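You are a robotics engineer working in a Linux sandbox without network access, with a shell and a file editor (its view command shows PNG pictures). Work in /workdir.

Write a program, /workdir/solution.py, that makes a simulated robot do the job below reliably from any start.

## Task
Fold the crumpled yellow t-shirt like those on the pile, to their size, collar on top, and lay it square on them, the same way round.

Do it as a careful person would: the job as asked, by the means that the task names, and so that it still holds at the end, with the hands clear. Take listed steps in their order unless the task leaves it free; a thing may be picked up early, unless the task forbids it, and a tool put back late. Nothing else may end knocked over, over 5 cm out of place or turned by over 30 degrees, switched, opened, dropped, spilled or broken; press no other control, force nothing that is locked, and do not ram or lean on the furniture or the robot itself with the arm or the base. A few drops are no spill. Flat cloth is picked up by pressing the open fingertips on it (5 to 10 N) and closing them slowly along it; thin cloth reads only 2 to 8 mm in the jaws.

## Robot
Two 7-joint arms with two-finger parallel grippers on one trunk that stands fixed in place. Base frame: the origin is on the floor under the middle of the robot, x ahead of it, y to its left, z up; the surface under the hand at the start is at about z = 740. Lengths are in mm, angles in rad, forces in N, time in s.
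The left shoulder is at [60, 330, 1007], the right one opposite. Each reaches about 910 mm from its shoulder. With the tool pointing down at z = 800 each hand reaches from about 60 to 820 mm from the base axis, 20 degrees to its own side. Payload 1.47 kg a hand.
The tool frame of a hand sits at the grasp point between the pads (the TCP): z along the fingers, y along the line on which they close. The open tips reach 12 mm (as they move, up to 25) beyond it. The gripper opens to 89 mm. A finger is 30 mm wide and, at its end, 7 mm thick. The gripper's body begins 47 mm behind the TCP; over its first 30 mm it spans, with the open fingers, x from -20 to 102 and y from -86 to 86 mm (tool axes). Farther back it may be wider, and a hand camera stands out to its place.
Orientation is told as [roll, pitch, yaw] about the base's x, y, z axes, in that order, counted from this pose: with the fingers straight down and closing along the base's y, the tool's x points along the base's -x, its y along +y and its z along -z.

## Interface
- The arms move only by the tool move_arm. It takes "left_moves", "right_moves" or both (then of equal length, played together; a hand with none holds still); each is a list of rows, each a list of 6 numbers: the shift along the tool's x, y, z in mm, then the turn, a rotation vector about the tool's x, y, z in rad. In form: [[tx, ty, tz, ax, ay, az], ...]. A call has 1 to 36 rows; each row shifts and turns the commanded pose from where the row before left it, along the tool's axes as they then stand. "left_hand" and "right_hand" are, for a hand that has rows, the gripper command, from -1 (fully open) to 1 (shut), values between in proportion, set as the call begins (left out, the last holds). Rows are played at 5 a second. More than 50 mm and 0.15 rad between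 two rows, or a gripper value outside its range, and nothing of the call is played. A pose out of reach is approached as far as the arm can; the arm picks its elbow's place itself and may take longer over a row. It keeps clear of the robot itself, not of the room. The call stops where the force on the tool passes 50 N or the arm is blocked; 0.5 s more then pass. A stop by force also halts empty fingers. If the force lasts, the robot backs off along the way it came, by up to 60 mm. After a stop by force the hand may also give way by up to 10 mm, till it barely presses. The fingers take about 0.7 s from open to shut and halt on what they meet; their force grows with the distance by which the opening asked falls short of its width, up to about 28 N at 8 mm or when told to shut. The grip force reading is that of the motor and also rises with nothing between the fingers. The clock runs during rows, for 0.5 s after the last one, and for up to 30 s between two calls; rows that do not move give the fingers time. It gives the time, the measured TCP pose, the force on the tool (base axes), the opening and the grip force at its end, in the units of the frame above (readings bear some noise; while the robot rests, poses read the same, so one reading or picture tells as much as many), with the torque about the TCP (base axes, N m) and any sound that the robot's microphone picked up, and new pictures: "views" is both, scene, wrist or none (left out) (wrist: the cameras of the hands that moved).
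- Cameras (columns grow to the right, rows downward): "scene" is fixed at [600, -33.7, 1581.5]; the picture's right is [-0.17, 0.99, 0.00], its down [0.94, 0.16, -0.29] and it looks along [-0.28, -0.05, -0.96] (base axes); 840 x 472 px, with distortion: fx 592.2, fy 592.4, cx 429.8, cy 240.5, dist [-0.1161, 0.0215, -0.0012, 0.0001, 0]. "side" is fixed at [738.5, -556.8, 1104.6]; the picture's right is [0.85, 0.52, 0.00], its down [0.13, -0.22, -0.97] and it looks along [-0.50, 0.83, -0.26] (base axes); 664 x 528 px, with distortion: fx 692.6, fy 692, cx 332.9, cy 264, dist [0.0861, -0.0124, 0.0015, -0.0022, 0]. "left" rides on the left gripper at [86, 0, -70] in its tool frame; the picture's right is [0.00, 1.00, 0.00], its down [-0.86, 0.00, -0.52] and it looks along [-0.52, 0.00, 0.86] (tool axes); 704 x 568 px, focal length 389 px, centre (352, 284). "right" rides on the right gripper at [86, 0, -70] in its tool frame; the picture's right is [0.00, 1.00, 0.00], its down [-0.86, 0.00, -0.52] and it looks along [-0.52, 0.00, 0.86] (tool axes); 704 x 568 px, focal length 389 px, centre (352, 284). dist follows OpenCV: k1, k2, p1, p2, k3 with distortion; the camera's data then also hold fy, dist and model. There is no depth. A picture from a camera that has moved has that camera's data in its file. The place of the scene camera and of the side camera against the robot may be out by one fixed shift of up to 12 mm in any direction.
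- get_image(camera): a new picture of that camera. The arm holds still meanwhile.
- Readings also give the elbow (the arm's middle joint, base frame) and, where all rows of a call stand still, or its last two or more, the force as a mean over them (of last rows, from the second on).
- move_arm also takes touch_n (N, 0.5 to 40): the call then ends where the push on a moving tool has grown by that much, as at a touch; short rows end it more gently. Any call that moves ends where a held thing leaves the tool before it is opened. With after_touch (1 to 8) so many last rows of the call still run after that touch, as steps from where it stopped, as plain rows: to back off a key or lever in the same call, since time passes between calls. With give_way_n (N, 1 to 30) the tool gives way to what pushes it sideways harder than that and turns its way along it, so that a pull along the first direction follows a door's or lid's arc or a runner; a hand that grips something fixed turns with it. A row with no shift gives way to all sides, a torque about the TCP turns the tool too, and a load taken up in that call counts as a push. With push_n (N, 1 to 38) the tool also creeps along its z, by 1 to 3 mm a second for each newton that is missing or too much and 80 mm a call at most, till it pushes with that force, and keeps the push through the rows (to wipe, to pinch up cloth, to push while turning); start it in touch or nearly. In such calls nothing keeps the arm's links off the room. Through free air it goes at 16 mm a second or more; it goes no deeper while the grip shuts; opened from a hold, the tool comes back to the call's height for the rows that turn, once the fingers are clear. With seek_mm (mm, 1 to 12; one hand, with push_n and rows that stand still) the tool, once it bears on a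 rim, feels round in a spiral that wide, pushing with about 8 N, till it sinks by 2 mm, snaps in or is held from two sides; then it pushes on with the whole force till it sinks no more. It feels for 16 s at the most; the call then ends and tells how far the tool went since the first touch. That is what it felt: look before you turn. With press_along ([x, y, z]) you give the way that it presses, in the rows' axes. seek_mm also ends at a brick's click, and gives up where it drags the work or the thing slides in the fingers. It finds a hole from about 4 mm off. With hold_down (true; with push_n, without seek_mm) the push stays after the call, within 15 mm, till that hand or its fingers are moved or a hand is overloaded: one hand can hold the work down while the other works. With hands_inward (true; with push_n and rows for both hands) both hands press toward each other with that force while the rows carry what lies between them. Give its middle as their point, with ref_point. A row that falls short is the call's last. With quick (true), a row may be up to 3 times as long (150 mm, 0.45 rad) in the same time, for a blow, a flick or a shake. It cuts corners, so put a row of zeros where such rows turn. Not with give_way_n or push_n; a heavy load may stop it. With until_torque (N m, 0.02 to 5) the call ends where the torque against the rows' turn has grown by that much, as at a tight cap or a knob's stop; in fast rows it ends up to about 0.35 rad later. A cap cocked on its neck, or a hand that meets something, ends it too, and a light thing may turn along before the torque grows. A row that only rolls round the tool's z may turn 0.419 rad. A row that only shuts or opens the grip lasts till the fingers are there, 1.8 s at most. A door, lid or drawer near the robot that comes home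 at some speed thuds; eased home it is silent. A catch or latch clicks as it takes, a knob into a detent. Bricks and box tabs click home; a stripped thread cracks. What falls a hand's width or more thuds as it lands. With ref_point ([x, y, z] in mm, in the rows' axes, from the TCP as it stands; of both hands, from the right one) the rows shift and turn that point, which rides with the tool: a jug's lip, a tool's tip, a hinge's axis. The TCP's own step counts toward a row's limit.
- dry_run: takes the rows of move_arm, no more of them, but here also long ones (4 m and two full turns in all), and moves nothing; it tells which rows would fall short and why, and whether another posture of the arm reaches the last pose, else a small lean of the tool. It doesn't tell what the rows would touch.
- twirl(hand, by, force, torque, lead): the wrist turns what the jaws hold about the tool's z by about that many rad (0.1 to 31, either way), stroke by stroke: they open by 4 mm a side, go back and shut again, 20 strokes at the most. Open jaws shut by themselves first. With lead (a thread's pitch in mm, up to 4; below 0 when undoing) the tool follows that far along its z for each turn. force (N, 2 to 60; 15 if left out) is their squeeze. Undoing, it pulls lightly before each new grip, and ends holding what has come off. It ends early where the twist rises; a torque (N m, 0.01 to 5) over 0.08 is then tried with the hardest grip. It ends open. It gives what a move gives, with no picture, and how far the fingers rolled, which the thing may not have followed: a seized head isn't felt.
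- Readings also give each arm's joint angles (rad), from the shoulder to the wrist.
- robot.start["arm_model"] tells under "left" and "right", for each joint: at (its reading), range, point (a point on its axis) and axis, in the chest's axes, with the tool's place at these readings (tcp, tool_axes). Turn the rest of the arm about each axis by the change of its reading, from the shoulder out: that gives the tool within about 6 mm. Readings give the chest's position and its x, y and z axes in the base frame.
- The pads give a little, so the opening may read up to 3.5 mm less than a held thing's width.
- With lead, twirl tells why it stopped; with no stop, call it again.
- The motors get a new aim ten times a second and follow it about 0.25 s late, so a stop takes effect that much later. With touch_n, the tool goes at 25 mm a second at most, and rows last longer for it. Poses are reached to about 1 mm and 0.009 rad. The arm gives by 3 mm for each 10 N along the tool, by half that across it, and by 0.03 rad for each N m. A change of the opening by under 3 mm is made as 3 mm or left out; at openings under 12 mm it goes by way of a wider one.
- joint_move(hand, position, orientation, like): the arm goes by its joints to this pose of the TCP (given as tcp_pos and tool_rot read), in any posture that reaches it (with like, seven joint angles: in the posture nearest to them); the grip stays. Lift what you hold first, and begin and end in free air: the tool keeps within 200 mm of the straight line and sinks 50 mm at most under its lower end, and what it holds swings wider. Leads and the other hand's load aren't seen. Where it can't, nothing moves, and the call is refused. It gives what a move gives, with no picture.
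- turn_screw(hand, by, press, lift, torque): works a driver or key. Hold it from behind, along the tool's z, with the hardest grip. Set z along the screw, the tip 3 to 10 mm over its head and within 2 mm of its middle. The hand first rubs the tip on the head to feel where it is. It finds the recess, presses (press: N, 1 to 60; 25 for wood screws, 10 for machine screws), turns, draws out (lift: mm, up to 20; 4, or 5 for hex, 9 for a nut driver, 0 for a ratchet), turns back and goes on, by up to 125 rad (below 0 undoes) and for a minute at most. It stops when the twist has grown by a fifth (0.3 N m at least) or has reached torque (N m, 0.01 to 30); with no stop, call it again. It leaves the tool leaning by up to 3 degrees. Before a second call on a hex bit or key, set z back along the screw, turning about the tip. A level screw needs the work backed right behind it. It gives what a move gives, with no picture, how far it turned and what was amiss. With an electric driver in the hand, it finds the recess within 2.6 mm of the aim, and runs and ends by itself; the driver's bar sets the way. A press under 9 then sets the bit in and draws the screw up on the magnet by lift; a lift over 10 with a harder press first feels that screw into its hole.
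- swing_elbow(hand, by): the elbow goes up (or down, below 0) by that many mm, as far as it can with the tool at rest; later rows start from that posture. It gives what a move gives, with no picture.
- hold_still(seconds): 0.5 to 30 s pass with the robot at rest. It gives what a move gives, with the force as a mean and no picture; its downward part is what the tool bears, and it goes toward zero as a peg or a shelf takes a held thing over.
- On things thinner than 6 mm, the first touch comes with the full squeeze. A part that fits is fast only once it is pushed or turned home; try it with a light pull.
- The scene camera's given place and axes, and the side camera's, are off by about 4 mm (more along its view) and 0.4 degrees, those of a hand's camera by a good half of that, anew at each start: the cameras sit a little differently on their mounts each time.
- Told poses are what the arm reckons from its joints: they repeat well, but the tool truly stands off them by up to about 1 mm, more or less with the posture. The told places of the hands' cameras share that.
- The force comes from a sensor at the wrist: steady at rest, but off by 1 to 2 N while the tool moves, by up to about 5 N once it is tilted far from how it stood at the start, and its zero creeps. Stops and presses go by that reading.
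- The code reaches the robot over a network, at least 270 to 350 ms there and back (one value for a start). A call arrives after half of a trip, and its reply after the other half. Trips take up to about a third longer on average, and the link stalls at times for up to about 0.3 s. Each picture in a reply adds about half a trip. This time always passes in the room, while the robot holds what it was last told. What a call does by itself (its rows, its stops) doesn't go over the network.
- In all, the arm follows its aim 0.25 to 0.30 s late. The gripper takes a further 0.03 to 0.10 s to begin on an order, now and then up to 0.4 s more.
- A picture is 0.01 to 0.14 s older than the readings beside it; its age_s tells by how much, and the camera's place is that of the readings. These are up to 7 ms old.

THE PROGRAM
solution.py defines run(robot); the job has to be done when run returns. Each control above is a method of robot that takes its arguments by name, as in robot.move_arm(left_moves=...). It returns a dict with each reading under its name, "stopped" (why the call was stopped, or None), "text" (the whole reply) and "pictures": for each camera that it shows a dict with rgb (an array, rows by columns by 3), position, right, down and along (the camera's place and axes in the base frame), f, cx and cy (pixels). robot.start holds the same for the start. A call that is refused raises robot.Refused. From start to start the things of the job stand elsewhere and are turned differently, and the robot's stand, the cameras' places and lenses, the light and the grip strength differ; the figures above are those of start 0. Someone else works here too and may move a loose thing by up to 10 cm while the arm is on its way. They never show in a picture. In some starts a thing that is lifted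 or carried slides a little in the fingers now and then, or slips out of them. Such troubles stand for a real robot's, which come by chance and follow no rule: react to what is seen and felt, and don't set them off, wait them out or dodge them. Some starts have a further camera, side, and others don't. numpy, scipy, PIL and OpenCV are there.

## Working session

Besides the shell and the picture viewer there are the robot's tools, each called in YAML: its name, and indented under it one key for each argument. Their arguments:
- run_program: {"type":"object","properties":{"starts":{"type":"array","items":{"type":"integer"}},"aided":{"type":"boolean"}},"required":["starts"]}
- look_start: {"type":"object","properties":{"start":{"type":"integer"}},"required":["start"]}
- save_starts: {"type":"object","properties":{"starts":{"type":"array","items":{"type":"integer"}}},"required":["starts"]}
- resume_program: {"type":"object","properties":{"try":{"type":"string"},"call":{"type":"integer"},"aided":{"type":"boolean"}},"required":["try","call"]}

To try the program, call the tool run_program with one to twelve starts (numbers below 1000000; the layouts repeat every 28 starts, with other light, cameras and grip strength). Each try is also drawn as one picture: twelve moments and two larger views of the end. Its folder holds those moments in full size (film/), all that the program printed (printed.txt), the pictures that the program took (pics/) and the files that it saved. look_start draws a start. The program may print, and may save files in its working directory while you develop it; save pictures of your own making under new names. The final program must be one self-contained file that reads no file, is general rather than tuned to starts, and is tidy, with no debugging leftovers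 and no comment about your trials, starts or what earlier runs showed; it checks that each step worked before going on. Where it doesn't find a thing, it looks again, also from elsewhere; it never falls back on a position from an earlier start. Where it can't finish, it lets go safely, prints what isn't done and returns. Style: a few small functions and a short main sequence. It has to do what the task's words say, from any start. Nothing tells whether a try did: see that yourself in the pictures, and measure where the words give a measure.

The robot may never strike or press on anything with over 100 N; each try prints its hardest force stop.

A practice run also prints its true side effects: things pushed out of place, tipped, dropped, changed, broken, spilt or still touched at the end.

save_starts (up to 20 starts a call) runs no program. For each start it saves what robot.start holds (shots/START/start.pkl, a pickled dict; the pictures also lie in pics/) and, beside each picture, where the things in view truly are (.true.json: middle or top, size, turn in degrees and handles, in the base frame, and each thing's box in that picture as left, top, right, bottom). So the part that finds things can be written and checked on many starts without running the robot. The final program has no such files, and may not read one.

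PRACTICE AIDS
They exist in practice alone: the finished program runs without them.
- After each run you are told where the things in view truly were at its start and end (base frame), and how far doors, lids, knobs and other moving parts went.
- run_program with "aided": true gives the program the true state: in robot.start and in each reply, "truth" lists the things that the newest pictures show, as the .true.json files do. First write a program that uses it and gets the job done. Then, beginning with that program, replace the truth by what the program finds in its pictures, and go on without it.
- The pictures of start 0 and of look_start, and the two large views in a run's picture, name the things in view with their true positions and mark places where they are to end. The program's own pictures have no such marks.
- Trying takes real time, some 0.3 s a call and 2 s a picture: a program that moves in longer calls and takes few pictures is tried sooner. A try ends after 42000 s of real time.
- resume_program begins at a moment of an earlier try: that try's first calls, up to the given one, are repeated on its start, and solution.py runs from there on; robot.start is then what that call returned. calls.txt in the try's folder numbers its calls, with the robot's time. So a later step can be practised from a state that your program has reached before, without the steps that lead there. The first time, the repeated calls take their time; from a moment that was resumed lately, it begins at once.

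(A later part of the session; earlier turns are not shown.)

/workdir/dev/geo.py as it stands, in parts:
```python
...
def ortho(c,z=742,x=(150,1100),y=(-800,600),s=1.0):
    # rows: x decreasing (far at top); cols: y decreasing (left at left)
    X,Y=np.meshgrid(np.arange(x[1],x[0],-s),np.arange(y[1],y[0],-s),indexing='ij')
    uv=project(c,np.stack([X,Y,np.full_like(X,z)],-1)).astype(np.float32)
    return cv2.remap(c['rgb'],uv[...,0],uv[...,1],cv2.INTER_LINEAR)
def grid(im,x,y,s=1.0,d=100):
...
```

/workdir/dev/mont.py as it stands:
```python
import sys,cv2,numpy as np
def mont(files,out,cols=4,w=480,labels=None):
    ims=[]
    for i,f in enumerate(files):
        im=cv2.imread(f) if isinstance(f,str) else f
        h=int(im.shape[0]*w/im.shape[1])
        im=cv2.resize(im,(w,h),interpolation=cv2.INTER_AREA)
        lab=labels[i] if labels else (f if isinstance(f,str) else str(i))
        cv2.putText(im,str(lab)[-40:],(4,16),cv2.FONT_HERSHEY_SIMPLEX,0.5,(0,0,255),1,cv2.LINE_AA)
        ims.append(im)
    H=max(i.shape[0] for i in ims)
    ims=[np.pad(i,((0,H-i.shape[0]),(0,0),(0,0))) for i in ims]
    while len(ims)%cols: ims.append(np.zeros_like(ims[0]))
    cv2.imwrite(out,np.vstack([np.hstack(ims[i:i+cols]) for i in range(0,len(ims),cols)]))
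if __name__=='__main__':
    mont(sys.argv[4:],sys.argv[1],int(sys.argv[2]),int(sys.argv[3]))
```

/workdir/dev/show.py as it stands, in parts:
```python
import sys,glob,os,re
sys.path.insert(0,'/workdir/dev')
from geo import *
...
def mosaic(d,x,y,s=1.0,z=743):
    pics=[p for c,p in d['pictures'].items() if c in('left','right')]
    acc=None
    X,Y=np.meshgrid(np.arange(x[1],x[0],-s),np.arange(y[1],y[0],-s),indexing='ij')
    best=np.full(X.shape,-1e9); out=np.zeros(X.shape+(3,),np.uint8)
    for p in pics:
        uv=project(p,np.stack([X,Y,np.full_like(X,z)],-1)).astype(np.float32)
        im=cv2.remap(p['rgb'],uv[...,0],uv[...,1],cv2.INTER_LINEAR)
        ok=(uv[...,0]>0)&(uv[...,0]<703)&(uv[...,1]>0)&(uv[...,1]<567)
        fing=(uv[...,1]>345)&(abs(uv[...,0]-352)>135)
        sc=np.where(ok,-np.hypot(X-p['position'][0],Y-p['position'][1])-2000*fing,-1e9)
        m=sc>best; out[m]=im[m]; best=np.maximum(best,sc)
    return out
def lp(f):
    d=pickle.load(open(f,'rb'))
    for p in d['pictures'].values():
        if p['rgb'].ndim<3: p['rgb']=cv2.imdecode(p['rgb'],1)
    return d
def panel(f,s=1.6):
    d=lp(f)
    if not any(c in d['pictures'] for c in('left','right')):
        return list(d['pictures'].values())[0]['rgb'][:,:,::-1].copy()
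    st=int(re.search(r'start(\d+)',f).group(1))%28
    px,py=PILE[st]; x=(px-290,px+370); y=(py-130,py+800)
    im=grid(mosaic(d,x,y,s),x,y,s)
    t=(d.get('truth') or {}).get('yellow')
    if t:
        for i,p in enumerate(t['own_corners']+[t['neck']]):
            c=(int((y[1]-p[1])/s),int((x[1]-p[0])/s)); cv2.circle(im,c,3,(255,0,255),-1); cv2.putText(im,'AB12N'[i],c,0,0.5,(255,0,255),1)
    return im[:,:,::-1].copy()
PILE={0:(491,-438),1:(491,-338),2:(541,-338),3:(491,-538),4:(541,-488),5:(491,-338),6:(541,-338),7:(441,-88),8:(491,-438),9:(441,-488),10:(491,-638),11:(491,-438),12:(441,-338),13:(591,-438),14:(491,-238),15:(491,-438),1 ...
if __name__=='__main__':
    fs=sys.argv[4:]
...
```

View /tmp/a.png

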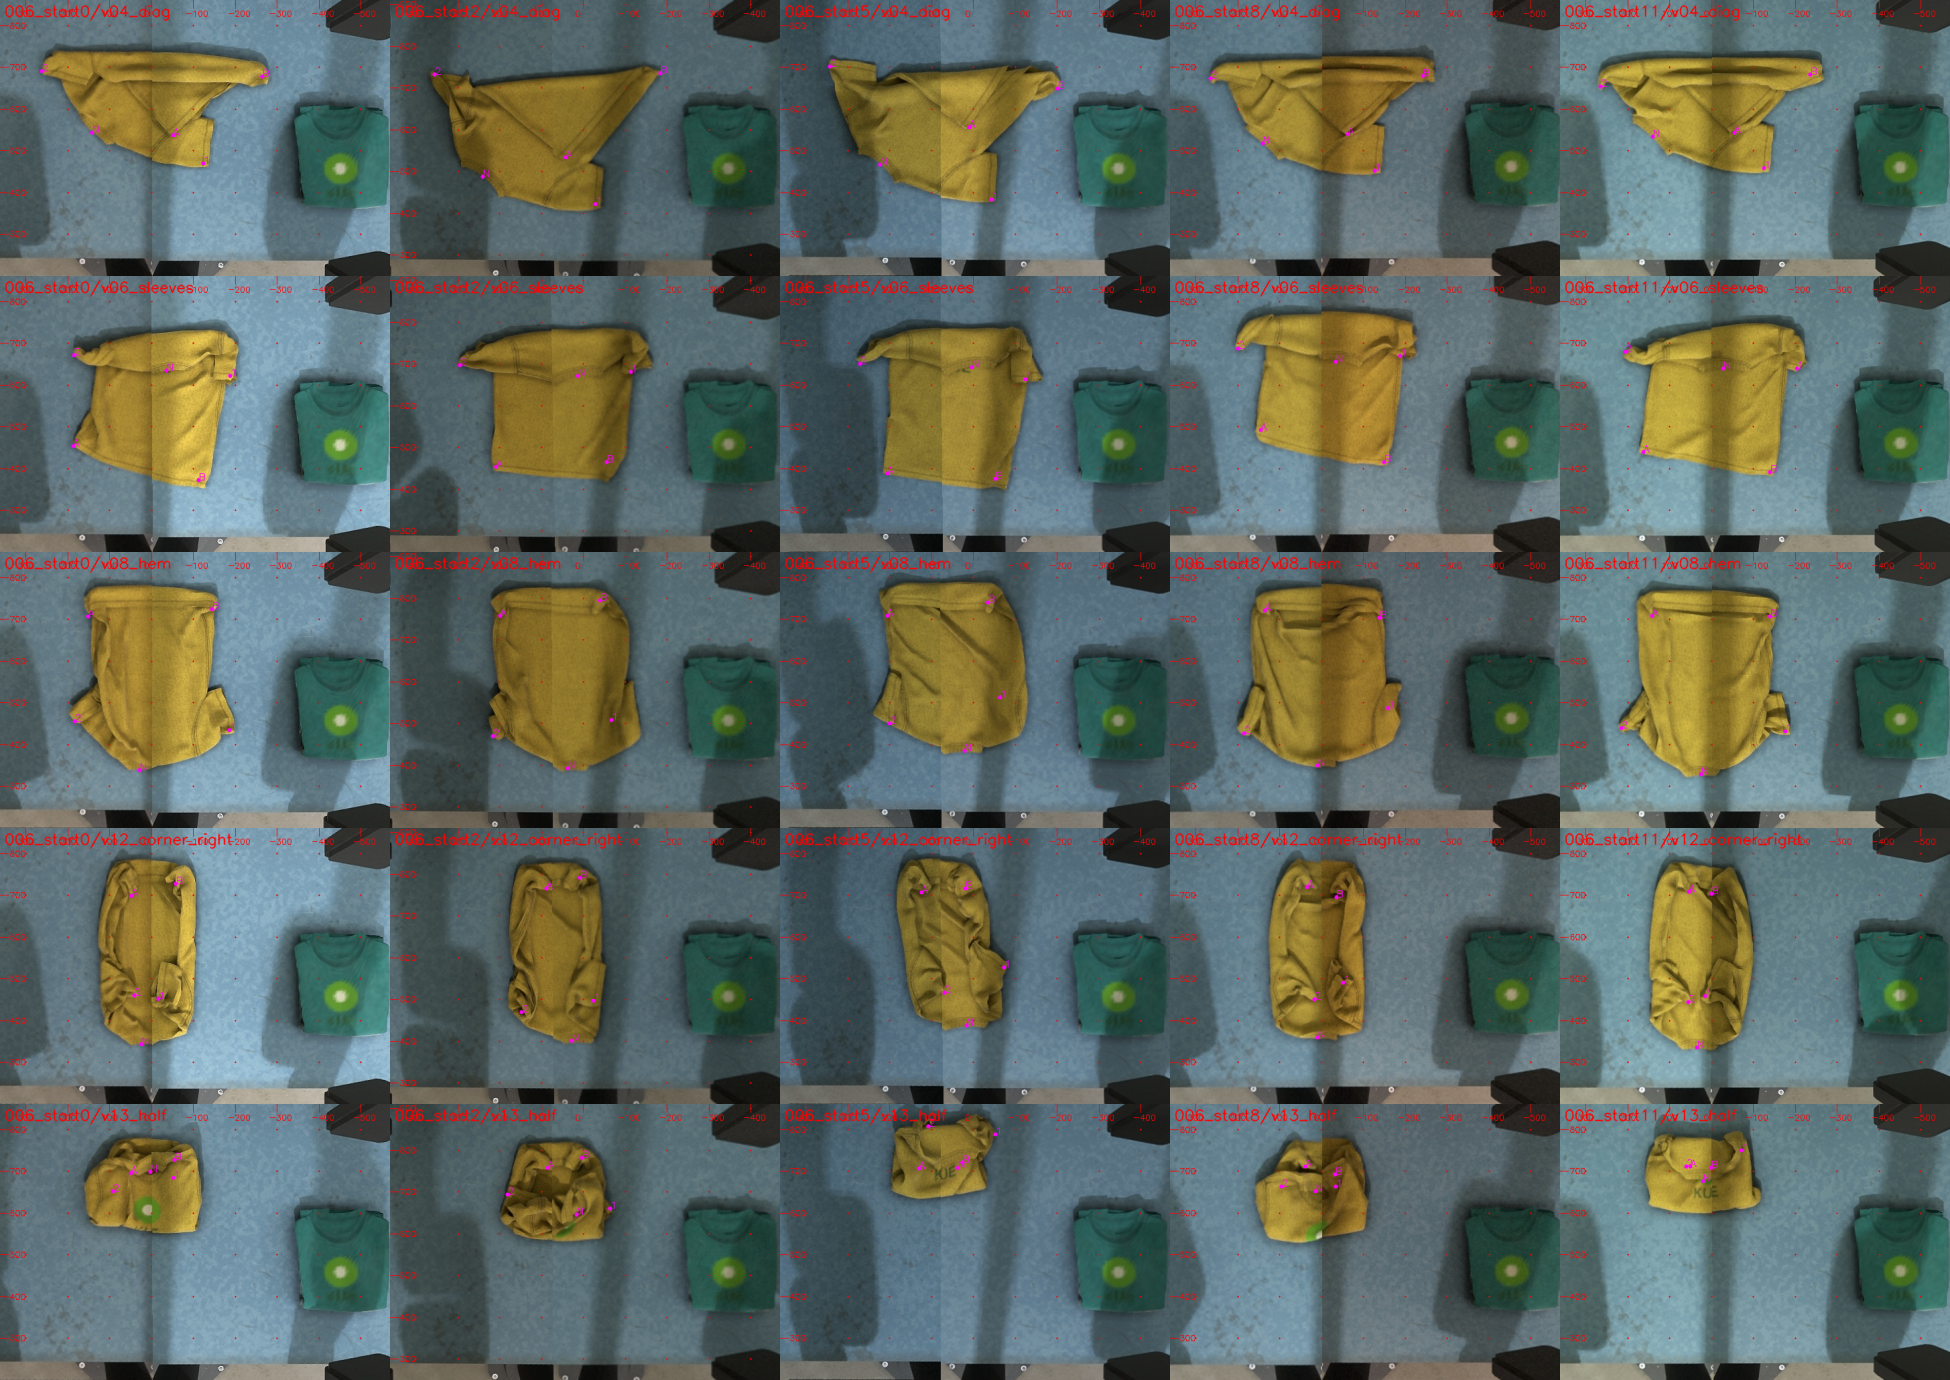

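```bash
cd /workdir && cat > dev/zoom.py <<'E'
import sys
sys.path.insert(0,'/workdir/dev')
from show import *
def zoom(f,half=300,s=1.0,z=745):
    d=lp(f)
    if not any(c in d['pictures'] for c in('left','right')): return list(d['pictures'].values())[0]['rgb'][:,:,::-1].copy()
    t=d['truth']['yellow']; c=t['centre']
    if c[2]>785: z=805
    x=(c[0]-half,c[0]+half); y=(c[1]-half,c[1]+half)
    p=min([p for k,p in d['pictures'].items() if k in('left','right')],key=lambda p:abs(p['position'][1]-c[1]))
    im=mosaic(d,x,y,s,z) if half>200 else ortho(p,z,x,y,s)
    im=np.clip(im*(170/np.percentile(im[...,0],97)*1.25),0,255).astype(np.uint8)
    im=grid(im,x,y,s)
    for i,p in enumerate(t['own_corners']+[t['neck']]):
        q=(int((y[1]-p[1])/s),int((x[1]-p[0])/s)); cv2.circle(im,q,2,(255,0,255),-1); cv2.putText(im,'AB12N'[i],q,0,0.5,(255,0,255),1)
    cv2.putText(im,f"top {t['top_z']:.0f} open {t['lies_open']}",(5,im.shape[0]-6),0,0.5/s**.5,(255,255,255),1)
    return im[:,:,::-1].copy()
if __name__=='__main__':
    half=int(sys.argv[4]); w=int(sys.argv[3]); fs=sys.argv[5:]
    mont([zoom(f,half,2*half/w) for f in fs],sys.argv[1],int(sys.argv[2]),w,[f.replace('runs/','')[:-4] for f in fs])
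E
python3 dev/zoom.py /tmp/a.png 4 480 260 runs/006_start0/v{07,08,09,10,12,13,14,15}*.pkl runs/006_start{8,11}/v07*.pkl runs/006_start{1,9}/v04*; grep -v truth runs/006_start0/log.txt | cut -c1-170 | sed -n '9,45p'
```

```text
[8] look tail t=24.5 real=436 | r [480, -181, 1212] [1.57, 0.33, -0.0] F[0.3, -0.2, 0.2] o88.9
area 22260 green 0.0
[9] to pinch t=27.8 real=527 | r [464, -15, 746] [1.23, 0.0, 0.0] F[0.2, 0.6, 0.3] o39.5
[10] press t=29.3 real=572 | r [465, -15, 741] [1.23, 0.0, -0.01] F[-0.8, 0.5, 4.8] o40.0
[11] shut t=31.8 real=643 | r [466, -14, 742] [1.24, 0.0, -0.01] F[-0.3, 0.0, 7.5] o4.7
[12] lift t=36.1 real=730 | l [300, 190, 1146] [0.0, 0.2, 0.0] F[0.1, -0.3, -0.6] o3.6 | r [300, -190, 1146] [0.0, 0.2, 0.0] F[-0.1, 0.2, 0.0] o3.9
[13] stretch t=40.6 real=806 | l [300, 268, 1142] [-0.01, 0.2, -0.0] F[-0.2, -2.5, -0.2] o3.9 | r [300, -265, 1143] [0.0, 0.19, -0.0] F[0.0, 2.4, -0.2] o3.9
      ! stopped in row 17 (left hand): the force on the tool changed by as much as was asked; the commanded pose now lies on the row's line, as far along as the tool got
width 528.8853893456156
[14] back t=42.3 real=834 | l [239, 264, 1146] [0.0, 0.2, 0.0] F[-0.2, -2.2, -0.4] o3.9 | r [239, -264, 1146] [0.0, 0.2, 0.0] F[0.4, 2.6, -0.3] o3.9
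[15] lay t=47.5 real=956 | l [660, 260, 756] [0.0, 0.2, 0.0] F[0.2, -2.0, 0.6] o3.9 | r [660, -260, 756] [0.0, 0.2, 0.0] F[0.0, 1.7, 0.9] o3.9
[16] open t=48.8 real=985 | l [660, 260, 756] [0.0, 0.2, 0.0] F[0.0, -0.1, 0.0] o29.9 | r [660, -260, 756] [0.0, 0.2, 0.0] F[0.1, 0.4, -0.1] o29.9
[17] up t=51.0 real=1002 | l [660, 260, 846] [0.0, 0.2, 0.0] F[-0.1, -0.1, -0.1] o29.9 | r [660, -260, 846] [0.0, 0.2, 0.0] F[-0.4, 0.5, 0.4] o29.9
[18] look diag t=54.3 real=1006 | l [520, 201, 1212] [-1.57, 0.33, 0.0] F[-0.3, 0.1, -0.1] o88.4 | r [520, -201, 1212] [1.57, 0.33, -0.0] F[-0.3, 0.3, 0.1] o88.9
area 90696 green 0.0
[19] to pinch t=60.5 real=1020 | l [709, 239, 746] [1.3, 0.0, 0.0] F[-0.2, -0.1, -0.6] o40.0 | r [497, -3, 746] [-0.3, 0.0, 0.0] F[0.1, 0.2, 0.4] o39.5
[20] press t=62.0 real=1053 | l [711, 240, 741] [1.31, 0.0, -0.0] F[-1.0, 0.1, 4.5] o40.0 | r [499, -4, 742] [-0.31, -0.0, 0.0] F[0.0, 0.2, 2.8] o39.5
[21] shut t=68.0 real=1223 | l [712, 240, 742] [1.31, -0.0, -0.01] F[0.8, -0.5, 4.8] o4.4 | r [499, -4, 742] [-0.31, 0.0, 0.01] F[0.3, -0.5, 5.9] o3.9
[22] lift t=72.5 real=1325 | l [300, 156, 1156] [0.0, 0.2, 0.0] F[0.4, -1.1, -0.7] o4.4 | r [300, -156, 1156] [0.0, 0.2, 0.0] F[0.1, 1.0, -0.3] o3.9
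[23] stretch t=74.5 real=1360 | l [303, 173, 1154] [0.0, 0.19, 0.0] F[0.2, -3.4, -0.6] o4.4 | r [301, -171, 1154] [-0.0, 0.2, -0.0] F[-0.5, 3.5, -0.1] o3.6
      ! stopped in row 6 (left hand): the force on the tool changed by as much as was asked; the commanded pose now lies on the row's line, as far along as the tool got
width 340.0500687365054
[24] back t=76.0 real=1384 | l [258, 170, 1156] [0.0, 0.2, 0.0] F[0.3, -3.0, -0.5] o4.4 | r [258, -170, 1156] [0.0, 0.2, 0.0] F[-0.3, 3.2, 0.4] o3.6
[25] lay t=81.1 real=1492 | l [690, 166, 756] [0.0, 0.2, 0.0] F[-0.1, -1.9, 0.7] o4.4 | r [690, -166, 756] [0.0, 0.2, 0.0] F[-0.2, 1.8, 1.4] o3.6
[26] open t=83.5 real=1550 | l [690, 166, 756] [0.0, 0.2, 0.0] F[0.1, 0.0, -0.1] o30.4 | r [690, -166, 756] [0.0, 0.2, 0.0] F[0.5, 0.3, 0.5] o29.6
[27] up t=85.0 real=1579 | l [690, 166, 846] [0.0, 0.2, 0.0] F[0.2, 0.1, 0.0] o30.4 | r [690, -166, 846] [0.0, 0.2, 0.0] F[0.1, 0.5, 0.2] o29.6
[28] look sleeves t=88.3 real=1584 | l [520, 201, 1212] [-1.57, 0.33, 0.0] F[-0.1, 0.0, -0.1] o88.9 | r [520, -201, 1212] [1.57, 0.33, -0.0] F[0.3, 0.4, -0.1] o88.9
area 109428 green 0.0
{'fill': np.float64(0.9878541591196198), 'up': array([ 0.9612617 , -0.27563736]), 'across': array([0.27563736, 0.9612617 ]), 'width': np.float64(319.82743021948386), 'mid
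[29] to pinch t=91.9 real=1592 | l [463, 165, 746] [-1.21, 0.0, 0.0] F[-0.2, 0.1, -0.1] o40.0 | r [373, -114, 746] [0.51, 0.0, 0.0] F[-0.3, 0.8, 0.5] o40.0
[30] press t=93.4 real=1621 | l [462, 166, 741] [-1.22, -0.0, 0.0] F[-0.7, 0.2, 4.2] o40.0 | r [373, -116, 741] [0.51, -0.0, -0.0] F[-0.1, 0.2, 4.0] o40.0
[31] shut t=99.3 real=1750 | l [463, 165, 742] [-1.22, 0.0, 0.0] F[-0.1, 0.1, 6.4] o3.6 | r [374, -115, 742] [0.52, 0.0, -0.0] F[-0.4, 0.8, 6.0] o3.6
[32] lift t=102.8 real=1814 | l [300, 142, 1224] [0.0, 0.2, 0.0] F[0.7, -2.1, -1.0] o3.6 | r [300, -142, 1224] [0.0, 0.2, 0.0] F[-0.1, 2.3, 0.1] o3.6
[33] stretch t=104.7 real=1843 | l [301, 149, 1221] [-0.02, 0.19, -0.0] F[-0.1, -4.1, -0.8] o3.6 | r [302, -151, 1222] [0.01, 0.19, 0.01] F[0.1, 4.3, 0.0] o3.9
      ! stopped in row 4 (right hand): the force on the tool changed by as much as was asked; the commanded pose now lies on the row's line, as far along as the tool got
width 296.08103249456565
[34] back t=106.4 real=1868 | l [218, 148, 1224] [0.0, 0.2, 0.0] F[0.1, -3.3, -0.6] o3.6 | r [218, -148, 1224] [0.0, 0.2, 0.0] F[-0.1, 3.5, 0.0] o3.6
```

View /tmp/a.png

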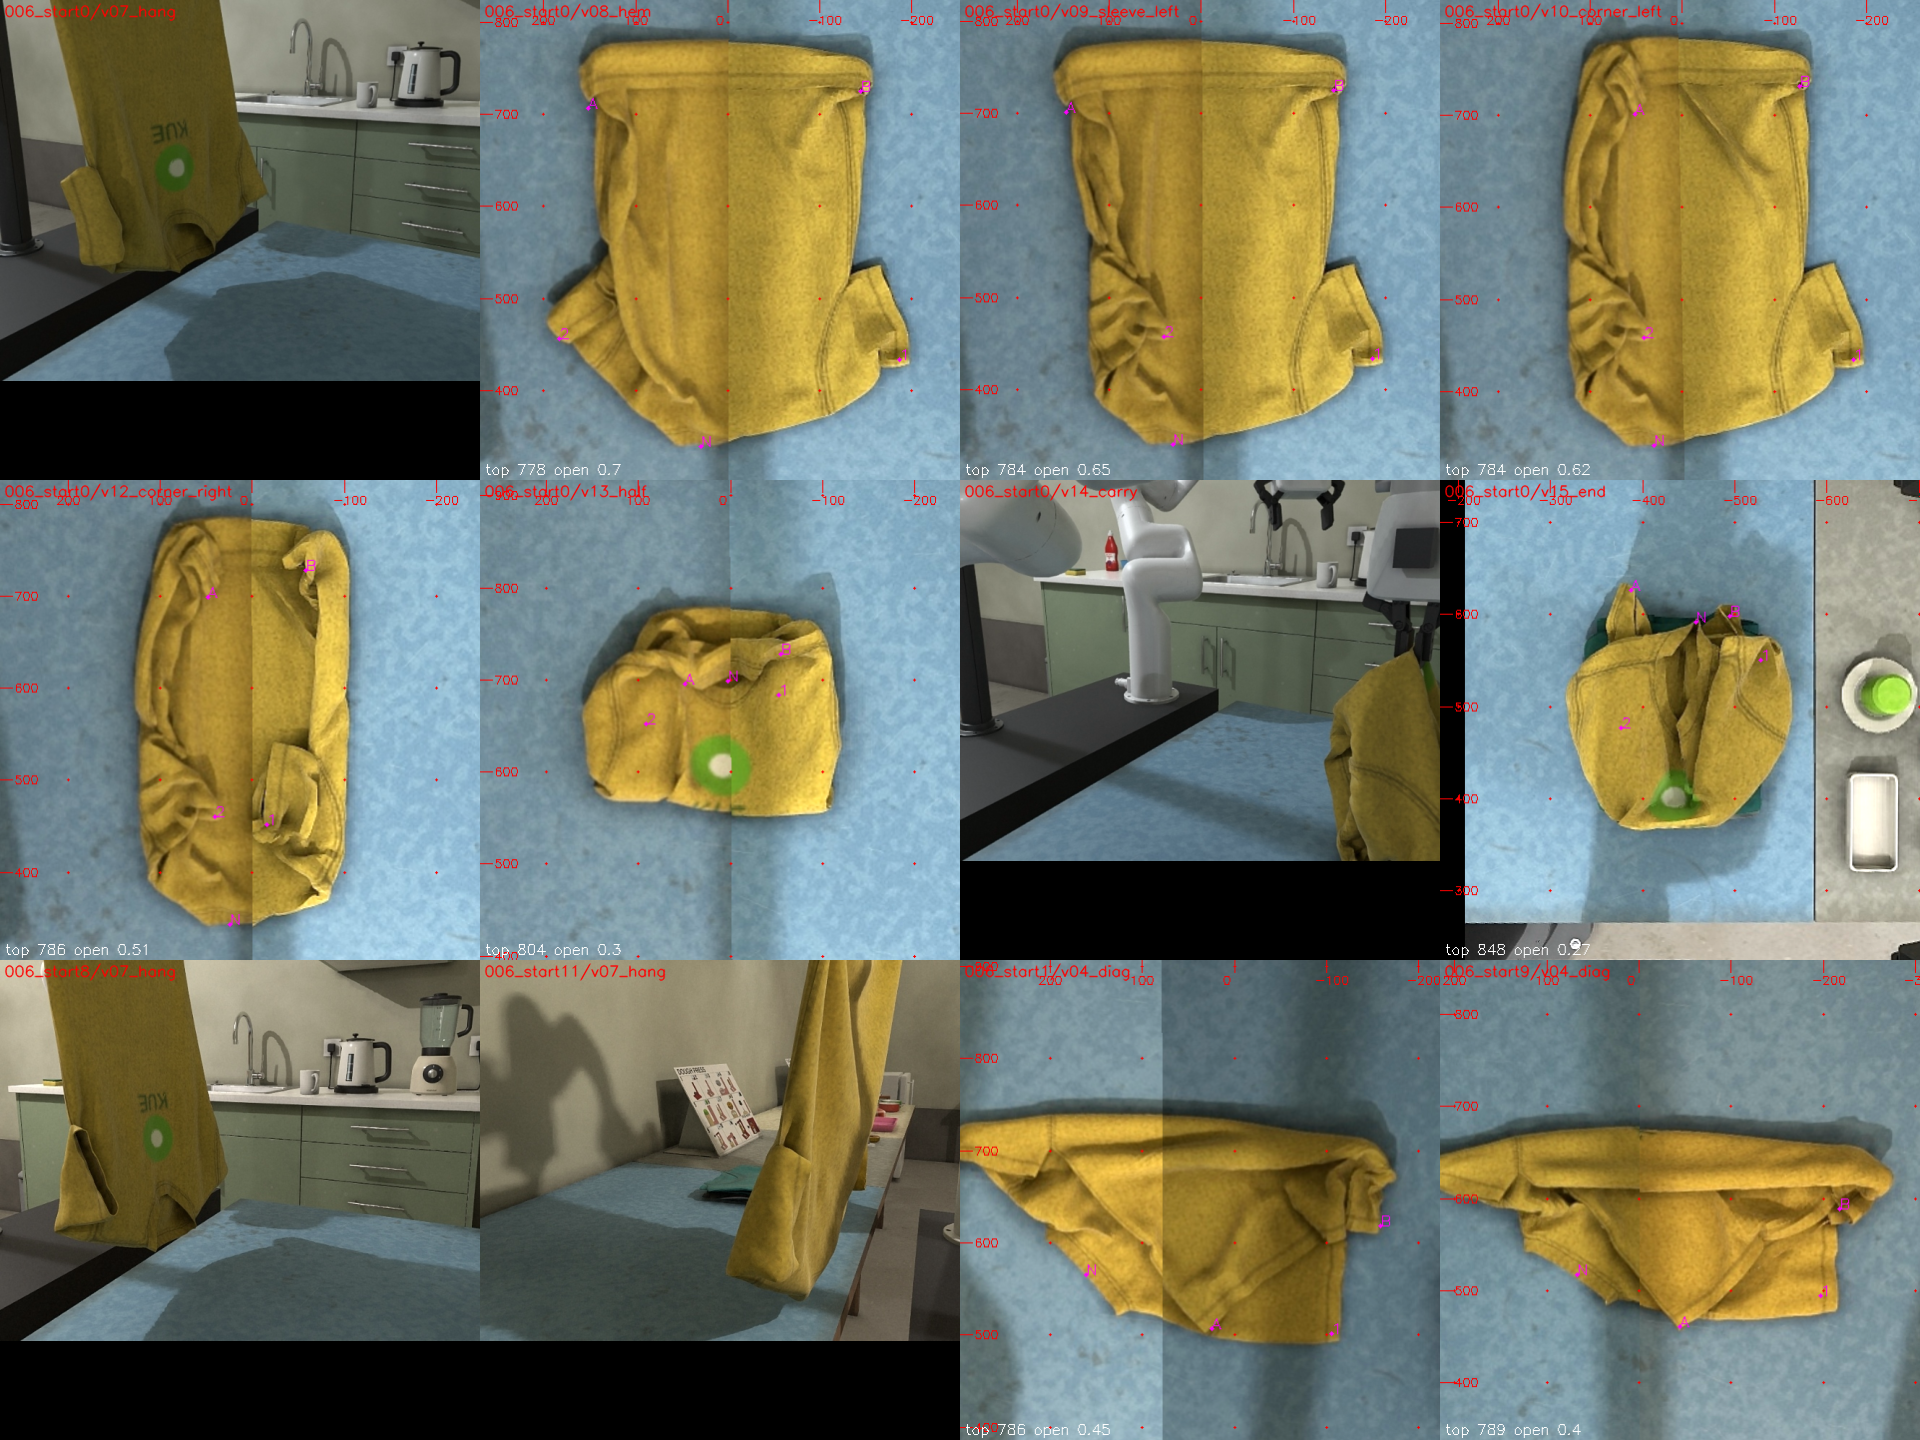

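```bash
cd /workdir; ls; ls dev runs; cat dev/lib1.py; cat dev/vis.py
```

```text
__pycache__
dev
pics
runs
shots
solution.py
start0
dev:
e1.py
e2.py
e3.py
e4.py
geo.py
lib0.py
lib1.py
mk.sh
mont.py
show.py
tv.py
vis.py
zoom.py

runs:
003_start0
004_start0
004_start1
004_start12
004_start5
005_start0
005_start1
005_start12
005_start4
005_start5
005_start8
006_start0
006_start1
006_start10
006_start11
006_start2
006_start3
006_start4
006_start5
006_start6
006_start7
006_start8
006_start9
import time, pickle, json
import numpy as np, cv2
from scipy.spatial.transform import Rotation as Rot

HANDS = ("left", "right")
SIDE = {"left": 1, "right": -1}
DOWN = np.diag([-1.0, 1.0, -1.0])
TABLE = 740.0
TIP = 25.0
LOG = open('log.txt', 'a')
def log(*a): print(*a, file=LOG, flush=True)

def frame(pose):
    """pose = tip x,y,z, heading, lean, roll -> TCP, R"""
    x, y, z, head, lean, roll = pose
    R = Rot.from_euler("ZYX", [head, -lean, roll]).as_matrix() @ np.diag([1.0, -1.0, -1.0])
    return np.array([x, y, z]) - TIP * R[:, 2], R

def P(x, y, z, head=0.0, lean=0.0, roll=0.0):
    return np.array([x, y, z, head, lean, roll], float)

def slack(h, pose):
    p, R = frame(pose); z = R[:, 2]
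    d = p - 247 * z - np.array([60, 330 * SIDE[h], 1007.0])
    a = d @ z; r = np.linalg.norm(d - a * z)
    return 649 - np.hypot(a, r - 76)

def fit(h, pose, margin=25, most=1.2):
    pose = pose.copy()
    while slack(h, pose) < margin and pose[4] < most: pose[4] += 0.02
    return pose

def grip_value(mm): return float(np.clip(1 - 2 * mm / 89, -1, 1))

class Bot:
    def __init__(s, robot):
        s.r = robot; s.last = dict(robot.start); s.t0 = time.time(); s.n = 0; s.k = 0
        s.pose = {}; s.truth = {}
        s.take(robot.start)
        for h in HANDS:
            s.pose[h] = P(0, 0, 0, -np.pi * SIDE[h] if robot.start['t'] == 0 else 0); s.sync(h)
    def take(s, rep):
        for t in rep.get('truth') or []: s.truth[t['name'].replace('folded ', '').split()[0]] = t
    def sync(s, h):
        R = Rot.from_euler("xyz", s.last[h + "_tool_rot"]).as_matrix() @ DOWN
        head, pitch, roll = Rot.from_matrix(R @ np.diag([1.0, -1.0, -1.0])).as_euler("ZYX")
        head += 2 * np.pi * np.round((s.pose[h][3] - head) / (2 * np.pi))
        s.pose[h] = P(*(np.array(s.last[h + "_tcp_pos"]) + TIP * R[:, 2]), head, -pitch, roll)
    def note(s, rep, what="", hands=HANDS):
        s.last.update(rep); s.n += 1; L = s.last; s.take(rep)
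        log(f"[{s.n}] {what} t={L['t']} real={time.time()-s.t0:.0f}",
            *[f"| {h[0]} {np.round(s.pose[h][:3]).astype(int).tolist()} {np.round(s.pose[h][3:],2).tolist()} F{L[h+'_ft_force']} o{L[h+'_opening']}" for h in hands])
        extra = [l for l in rep.get('text', '').split('\n') if not l.startswith(('left_', 'right_', 't:', 'chest')) and 'joints allow' not in l and 'so far' not in l]
        if extra: log('      !', ' / '.join(extra)[:400])
        y = s.truth.get('yellow')
        if y: log('      truth', np.array(y['own_corners']).astype(int).tolist(), 'neck', np.array(y['neck']).astype(int).tolist(), 'top', y['top_z'], 'open', y['lies_open'])
        return rep
    def go(s, left=None, right=None, step=48, turn=0.14, grip=None, rest=0, what="", **kw):
        goals = {h: np.atleast_2d(g) for h, g in (("left", left), ("right", right)) if g is not None}
        paths = {h: [s.pose[h]] for h in goals}
        N = len(next(iter(goals.values())))
        steps = np.broadcast_to(step, N)
        for i in range(N):
            n = 1
            for h in goals:
                d = goals[h][i] - paths[h][-1]; ang = np.abs(d[3:]).sum() if np.count_nonzero(np.abs(d[3:]) > 1e-3) > 2 else np.linalg.norm(d[3:])
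                n = max(n, int(np.ceil((np.linalg.norm(d[:3]) + TIP * np.linalg.norm(d[4:])) / steps[i])), int(np.ceil(ang / turn)))
            for h in goals: paths[h] += list(np.linspace(paths[h][-1], goals[h][i], n + 1)[1:])
        for h in goals: paths[h] += [paths[h][-1]] * rest
        N = len(next(iter(paths.values()))) - 1; views = kw.pop('views', None)
        for a in range(0, N, 36):
            args = {}
            for h in goals:
                fr = [frame(q) for q in paths[h][a:a + 37]]
                args[h + "_moves"] = [[*map(float, R.T @ (q - p)), *map(float, Rot.from_matrix(R.T @ Q).as_rotvec())] for (p, R), (q, Q) in zip(fr, fr[1:])]
                g = grip.get(h) if isinstance(grip, dict) else grip
                if g is not None: args[h + "_hand"] = grip_value(g)
                s.pose[h] = paths[h][min(a + 36, N)].copy()
            if views and a + 36 >= N: args['views'] = views
            rep = s.r.move_arm(**args, **kw); s.last.update(rep)
            for h in goals:
                if rep["stopped"] or 'push_n' in kw or np.linalg.norm(frame(s.pose[h])[0] - rep[h + "_tcp_pos"]) > 6: s.sync(h)
            s.note(rep, what, goals)
            if rep["stopped"]: break
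        return rep
    def still(s, hands, n=2, **kw):
        return s.go(**{h: s.pose[h] for h in hands}, rest=n - 1, **kw)
    def save(s, rep, name):
        s.k += 1
        pics = {c: dict(p, rgb=cv2.imencode('.jpg', p['rgb'], [1, 97])[1]) for c, p in rep['pictures'].items()}
        pickle.dump(dict(pictures=pics, truth=s.truth, call=s.n, pose=s.pose), open(f'v{s.k:02d}_{name}.pkl', 'wb'))

def view_pose(h, target, yc=0):
    """camera looks at the work area from its own side"""
    s = SIDE[h]
    aim = np.array([target[0], target[1] + s * 150, TABLE]); home = np.array([400, s * 250, 1200])
    for k in np.arange(0, 1, 0.04):
        cam = (1 - k) * (aim + [0, 0, 590]) + k * home
        turn = Rot.align_vectors([aim - cam], [[0, 0, -1]])[0].as_matrix()
        R = turn @ frame(P(0, 0, 0, -s * np.pi / 2, 0.33))[1]
        head, pitch, roll = Rot.from_matrix(R @ np.diag([1.0, -1.0, -1.0])).as_euler("ZYX")
        pose = P(*(cam - R @ [86, 0, -70 - TIP]), head, -pitch, roll)
        if slack(h, pose) > 25: break
    return pose

def look(b, c, name, hands=HANDS):
    rep = b.go(**{h: view_pose(h, c, c[1]) for h in hands}, grip=89, views='wrist', what='look ' + name)
    b.save(rep, name); return rep

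def wrap(a, lo=-np.pi / 2): return (a - lo) % np.pi + lo

CELL = 2.0
GX, GY = np.meshgrid(np.arange(100, 1160, CELL), np.arange(-900, 900, CELL), indexing="ij")
GRID = np.stack([GX, GY], -1).astype(np.float32)

def top_view(pic, z):
    d = np.dstack([GRID, np.full(GX.shape, z, np.float32)]) - np.float32(pic["position"])
    depth = np.maximum(d @ np.float32(pic["along"]), 1)
    u = pic["cx"] + pic["f"] * (d @ np.float32(pic["right"])) / depth
    v = pic["cy"] + pic["f"] * (d @ np.float32(pic["down"])) / depth
    return cv2.remap(cv2.GaussianBlur(pic["rgb"], (0, 0), 0.7), np.float32(u), np.float32(v), cv2.INTER_LINEAR)

def colours(rgb):
    r, g, b = np.moveaxis(np.log(rgb.astype(np.float32) + 6), -1, 0)
    warm = (r + g) / 2 - b
    return {"yellow": (warm > 0.5) & (g - r < 0.05), "green": (warm > 0.45) & (g - r > 0.15),
            "teal": (g - r > 0.4) & (g - b > -0.03) & (warm < 0.3), "blue": (b - r > 0.12) & (b - g > 0.02)}

def blob(mask, gap=3):
    """largest patch, holes filled"""
    m = cv2.morphologyEx(np.uint8(mask), cv2.MORPH_OPEN, np.ones((2, 2), np.uint8), anchor=(0,0)) if False else cv2.medianBlur(np.uint8(mask), 3)
    m = cv2.morphologyEx(m, cv2.MORPH_CLOSE, np.ones((gap, gap), np.uint8))
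    cs = cv2.findContours(m, cv2.RETR_EXTERNAL, cv2.CHAIN_APPROX_NONE)[0]
    out = np.zeros_like(m)
    if cs: cv2.drawContours(out, [max(cs, key=cv2.contourArea)], 0, 1, -1)
    return out > 0

def seen(pics, z):
    return [colours(top_view(p, z)) for c, p in pics.items() if c in HANDS]

def shirt_mask(pics, z=744):
    views = seen(pics, z)
    yellow = np.any([v["yellow"] for v in views], 0); green = np.any([v["green"] for v in views], 0)
    clear = np.any([v["blue"] | v["teal"] for v in views], 0)
    m = blob((yellow | green) & ~clear)
    return m, (m & green).sum() * CELL ** 2

def tip(pts, towards, inset=18):
    p = pts[np.argmax(towards)]
    d = p - pts[np.linalg.norm(pts - p, axis=1) < 55].mean(0); d /= np.linalg.norm(d)
    return p - inset * d, float(np.arctan2(d[1], d[0]))

def find_hem(pts):
    best = None
    sub = pts[::3]
    for a in np.radians(np.arange(0, 360, 2)):
        d = np.array([np.cos(a), np.sin(a)]); n = np.array([-d[1], d[0]])
        u = sub @ d; u0 = np.percentile(u, 0.7) - 2
        v = (sub @ n)[u < u0 + 140]
        v0, v1 = np.percentile(v, [1.5, 98.5]); w = (v1 - v0) / 0.97
        fill = len(v) * 3 * CELL ** 2 / (140 * w)
        if 295 < w < 385 and (best is None or fill > best["fill"]):
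            best = dict(fill=fill, up=d, across=n, width=w, middle=u0 * d + (v0 + v1) / 2 * n, length=u.max() - u0)
    return best

def find_room(pics):
    blue = blob(np.any([v["blue"] for v in seen(pics, TABLE)], 0), 5)
    t = GRID[blue]; lo, hi = np.percentile(t, 0.5, axis=0), np.percentile(t, 99.5, axis=0)
    views = seen(pics, TABLE + 40)
    teal = blob(np.any([v["teal"] for v in views], 0) & ~np.any([v["blue"] for v in views], 0), 5)
    return lo, hi, cv2.minAreaRect(GRID[teal])
```

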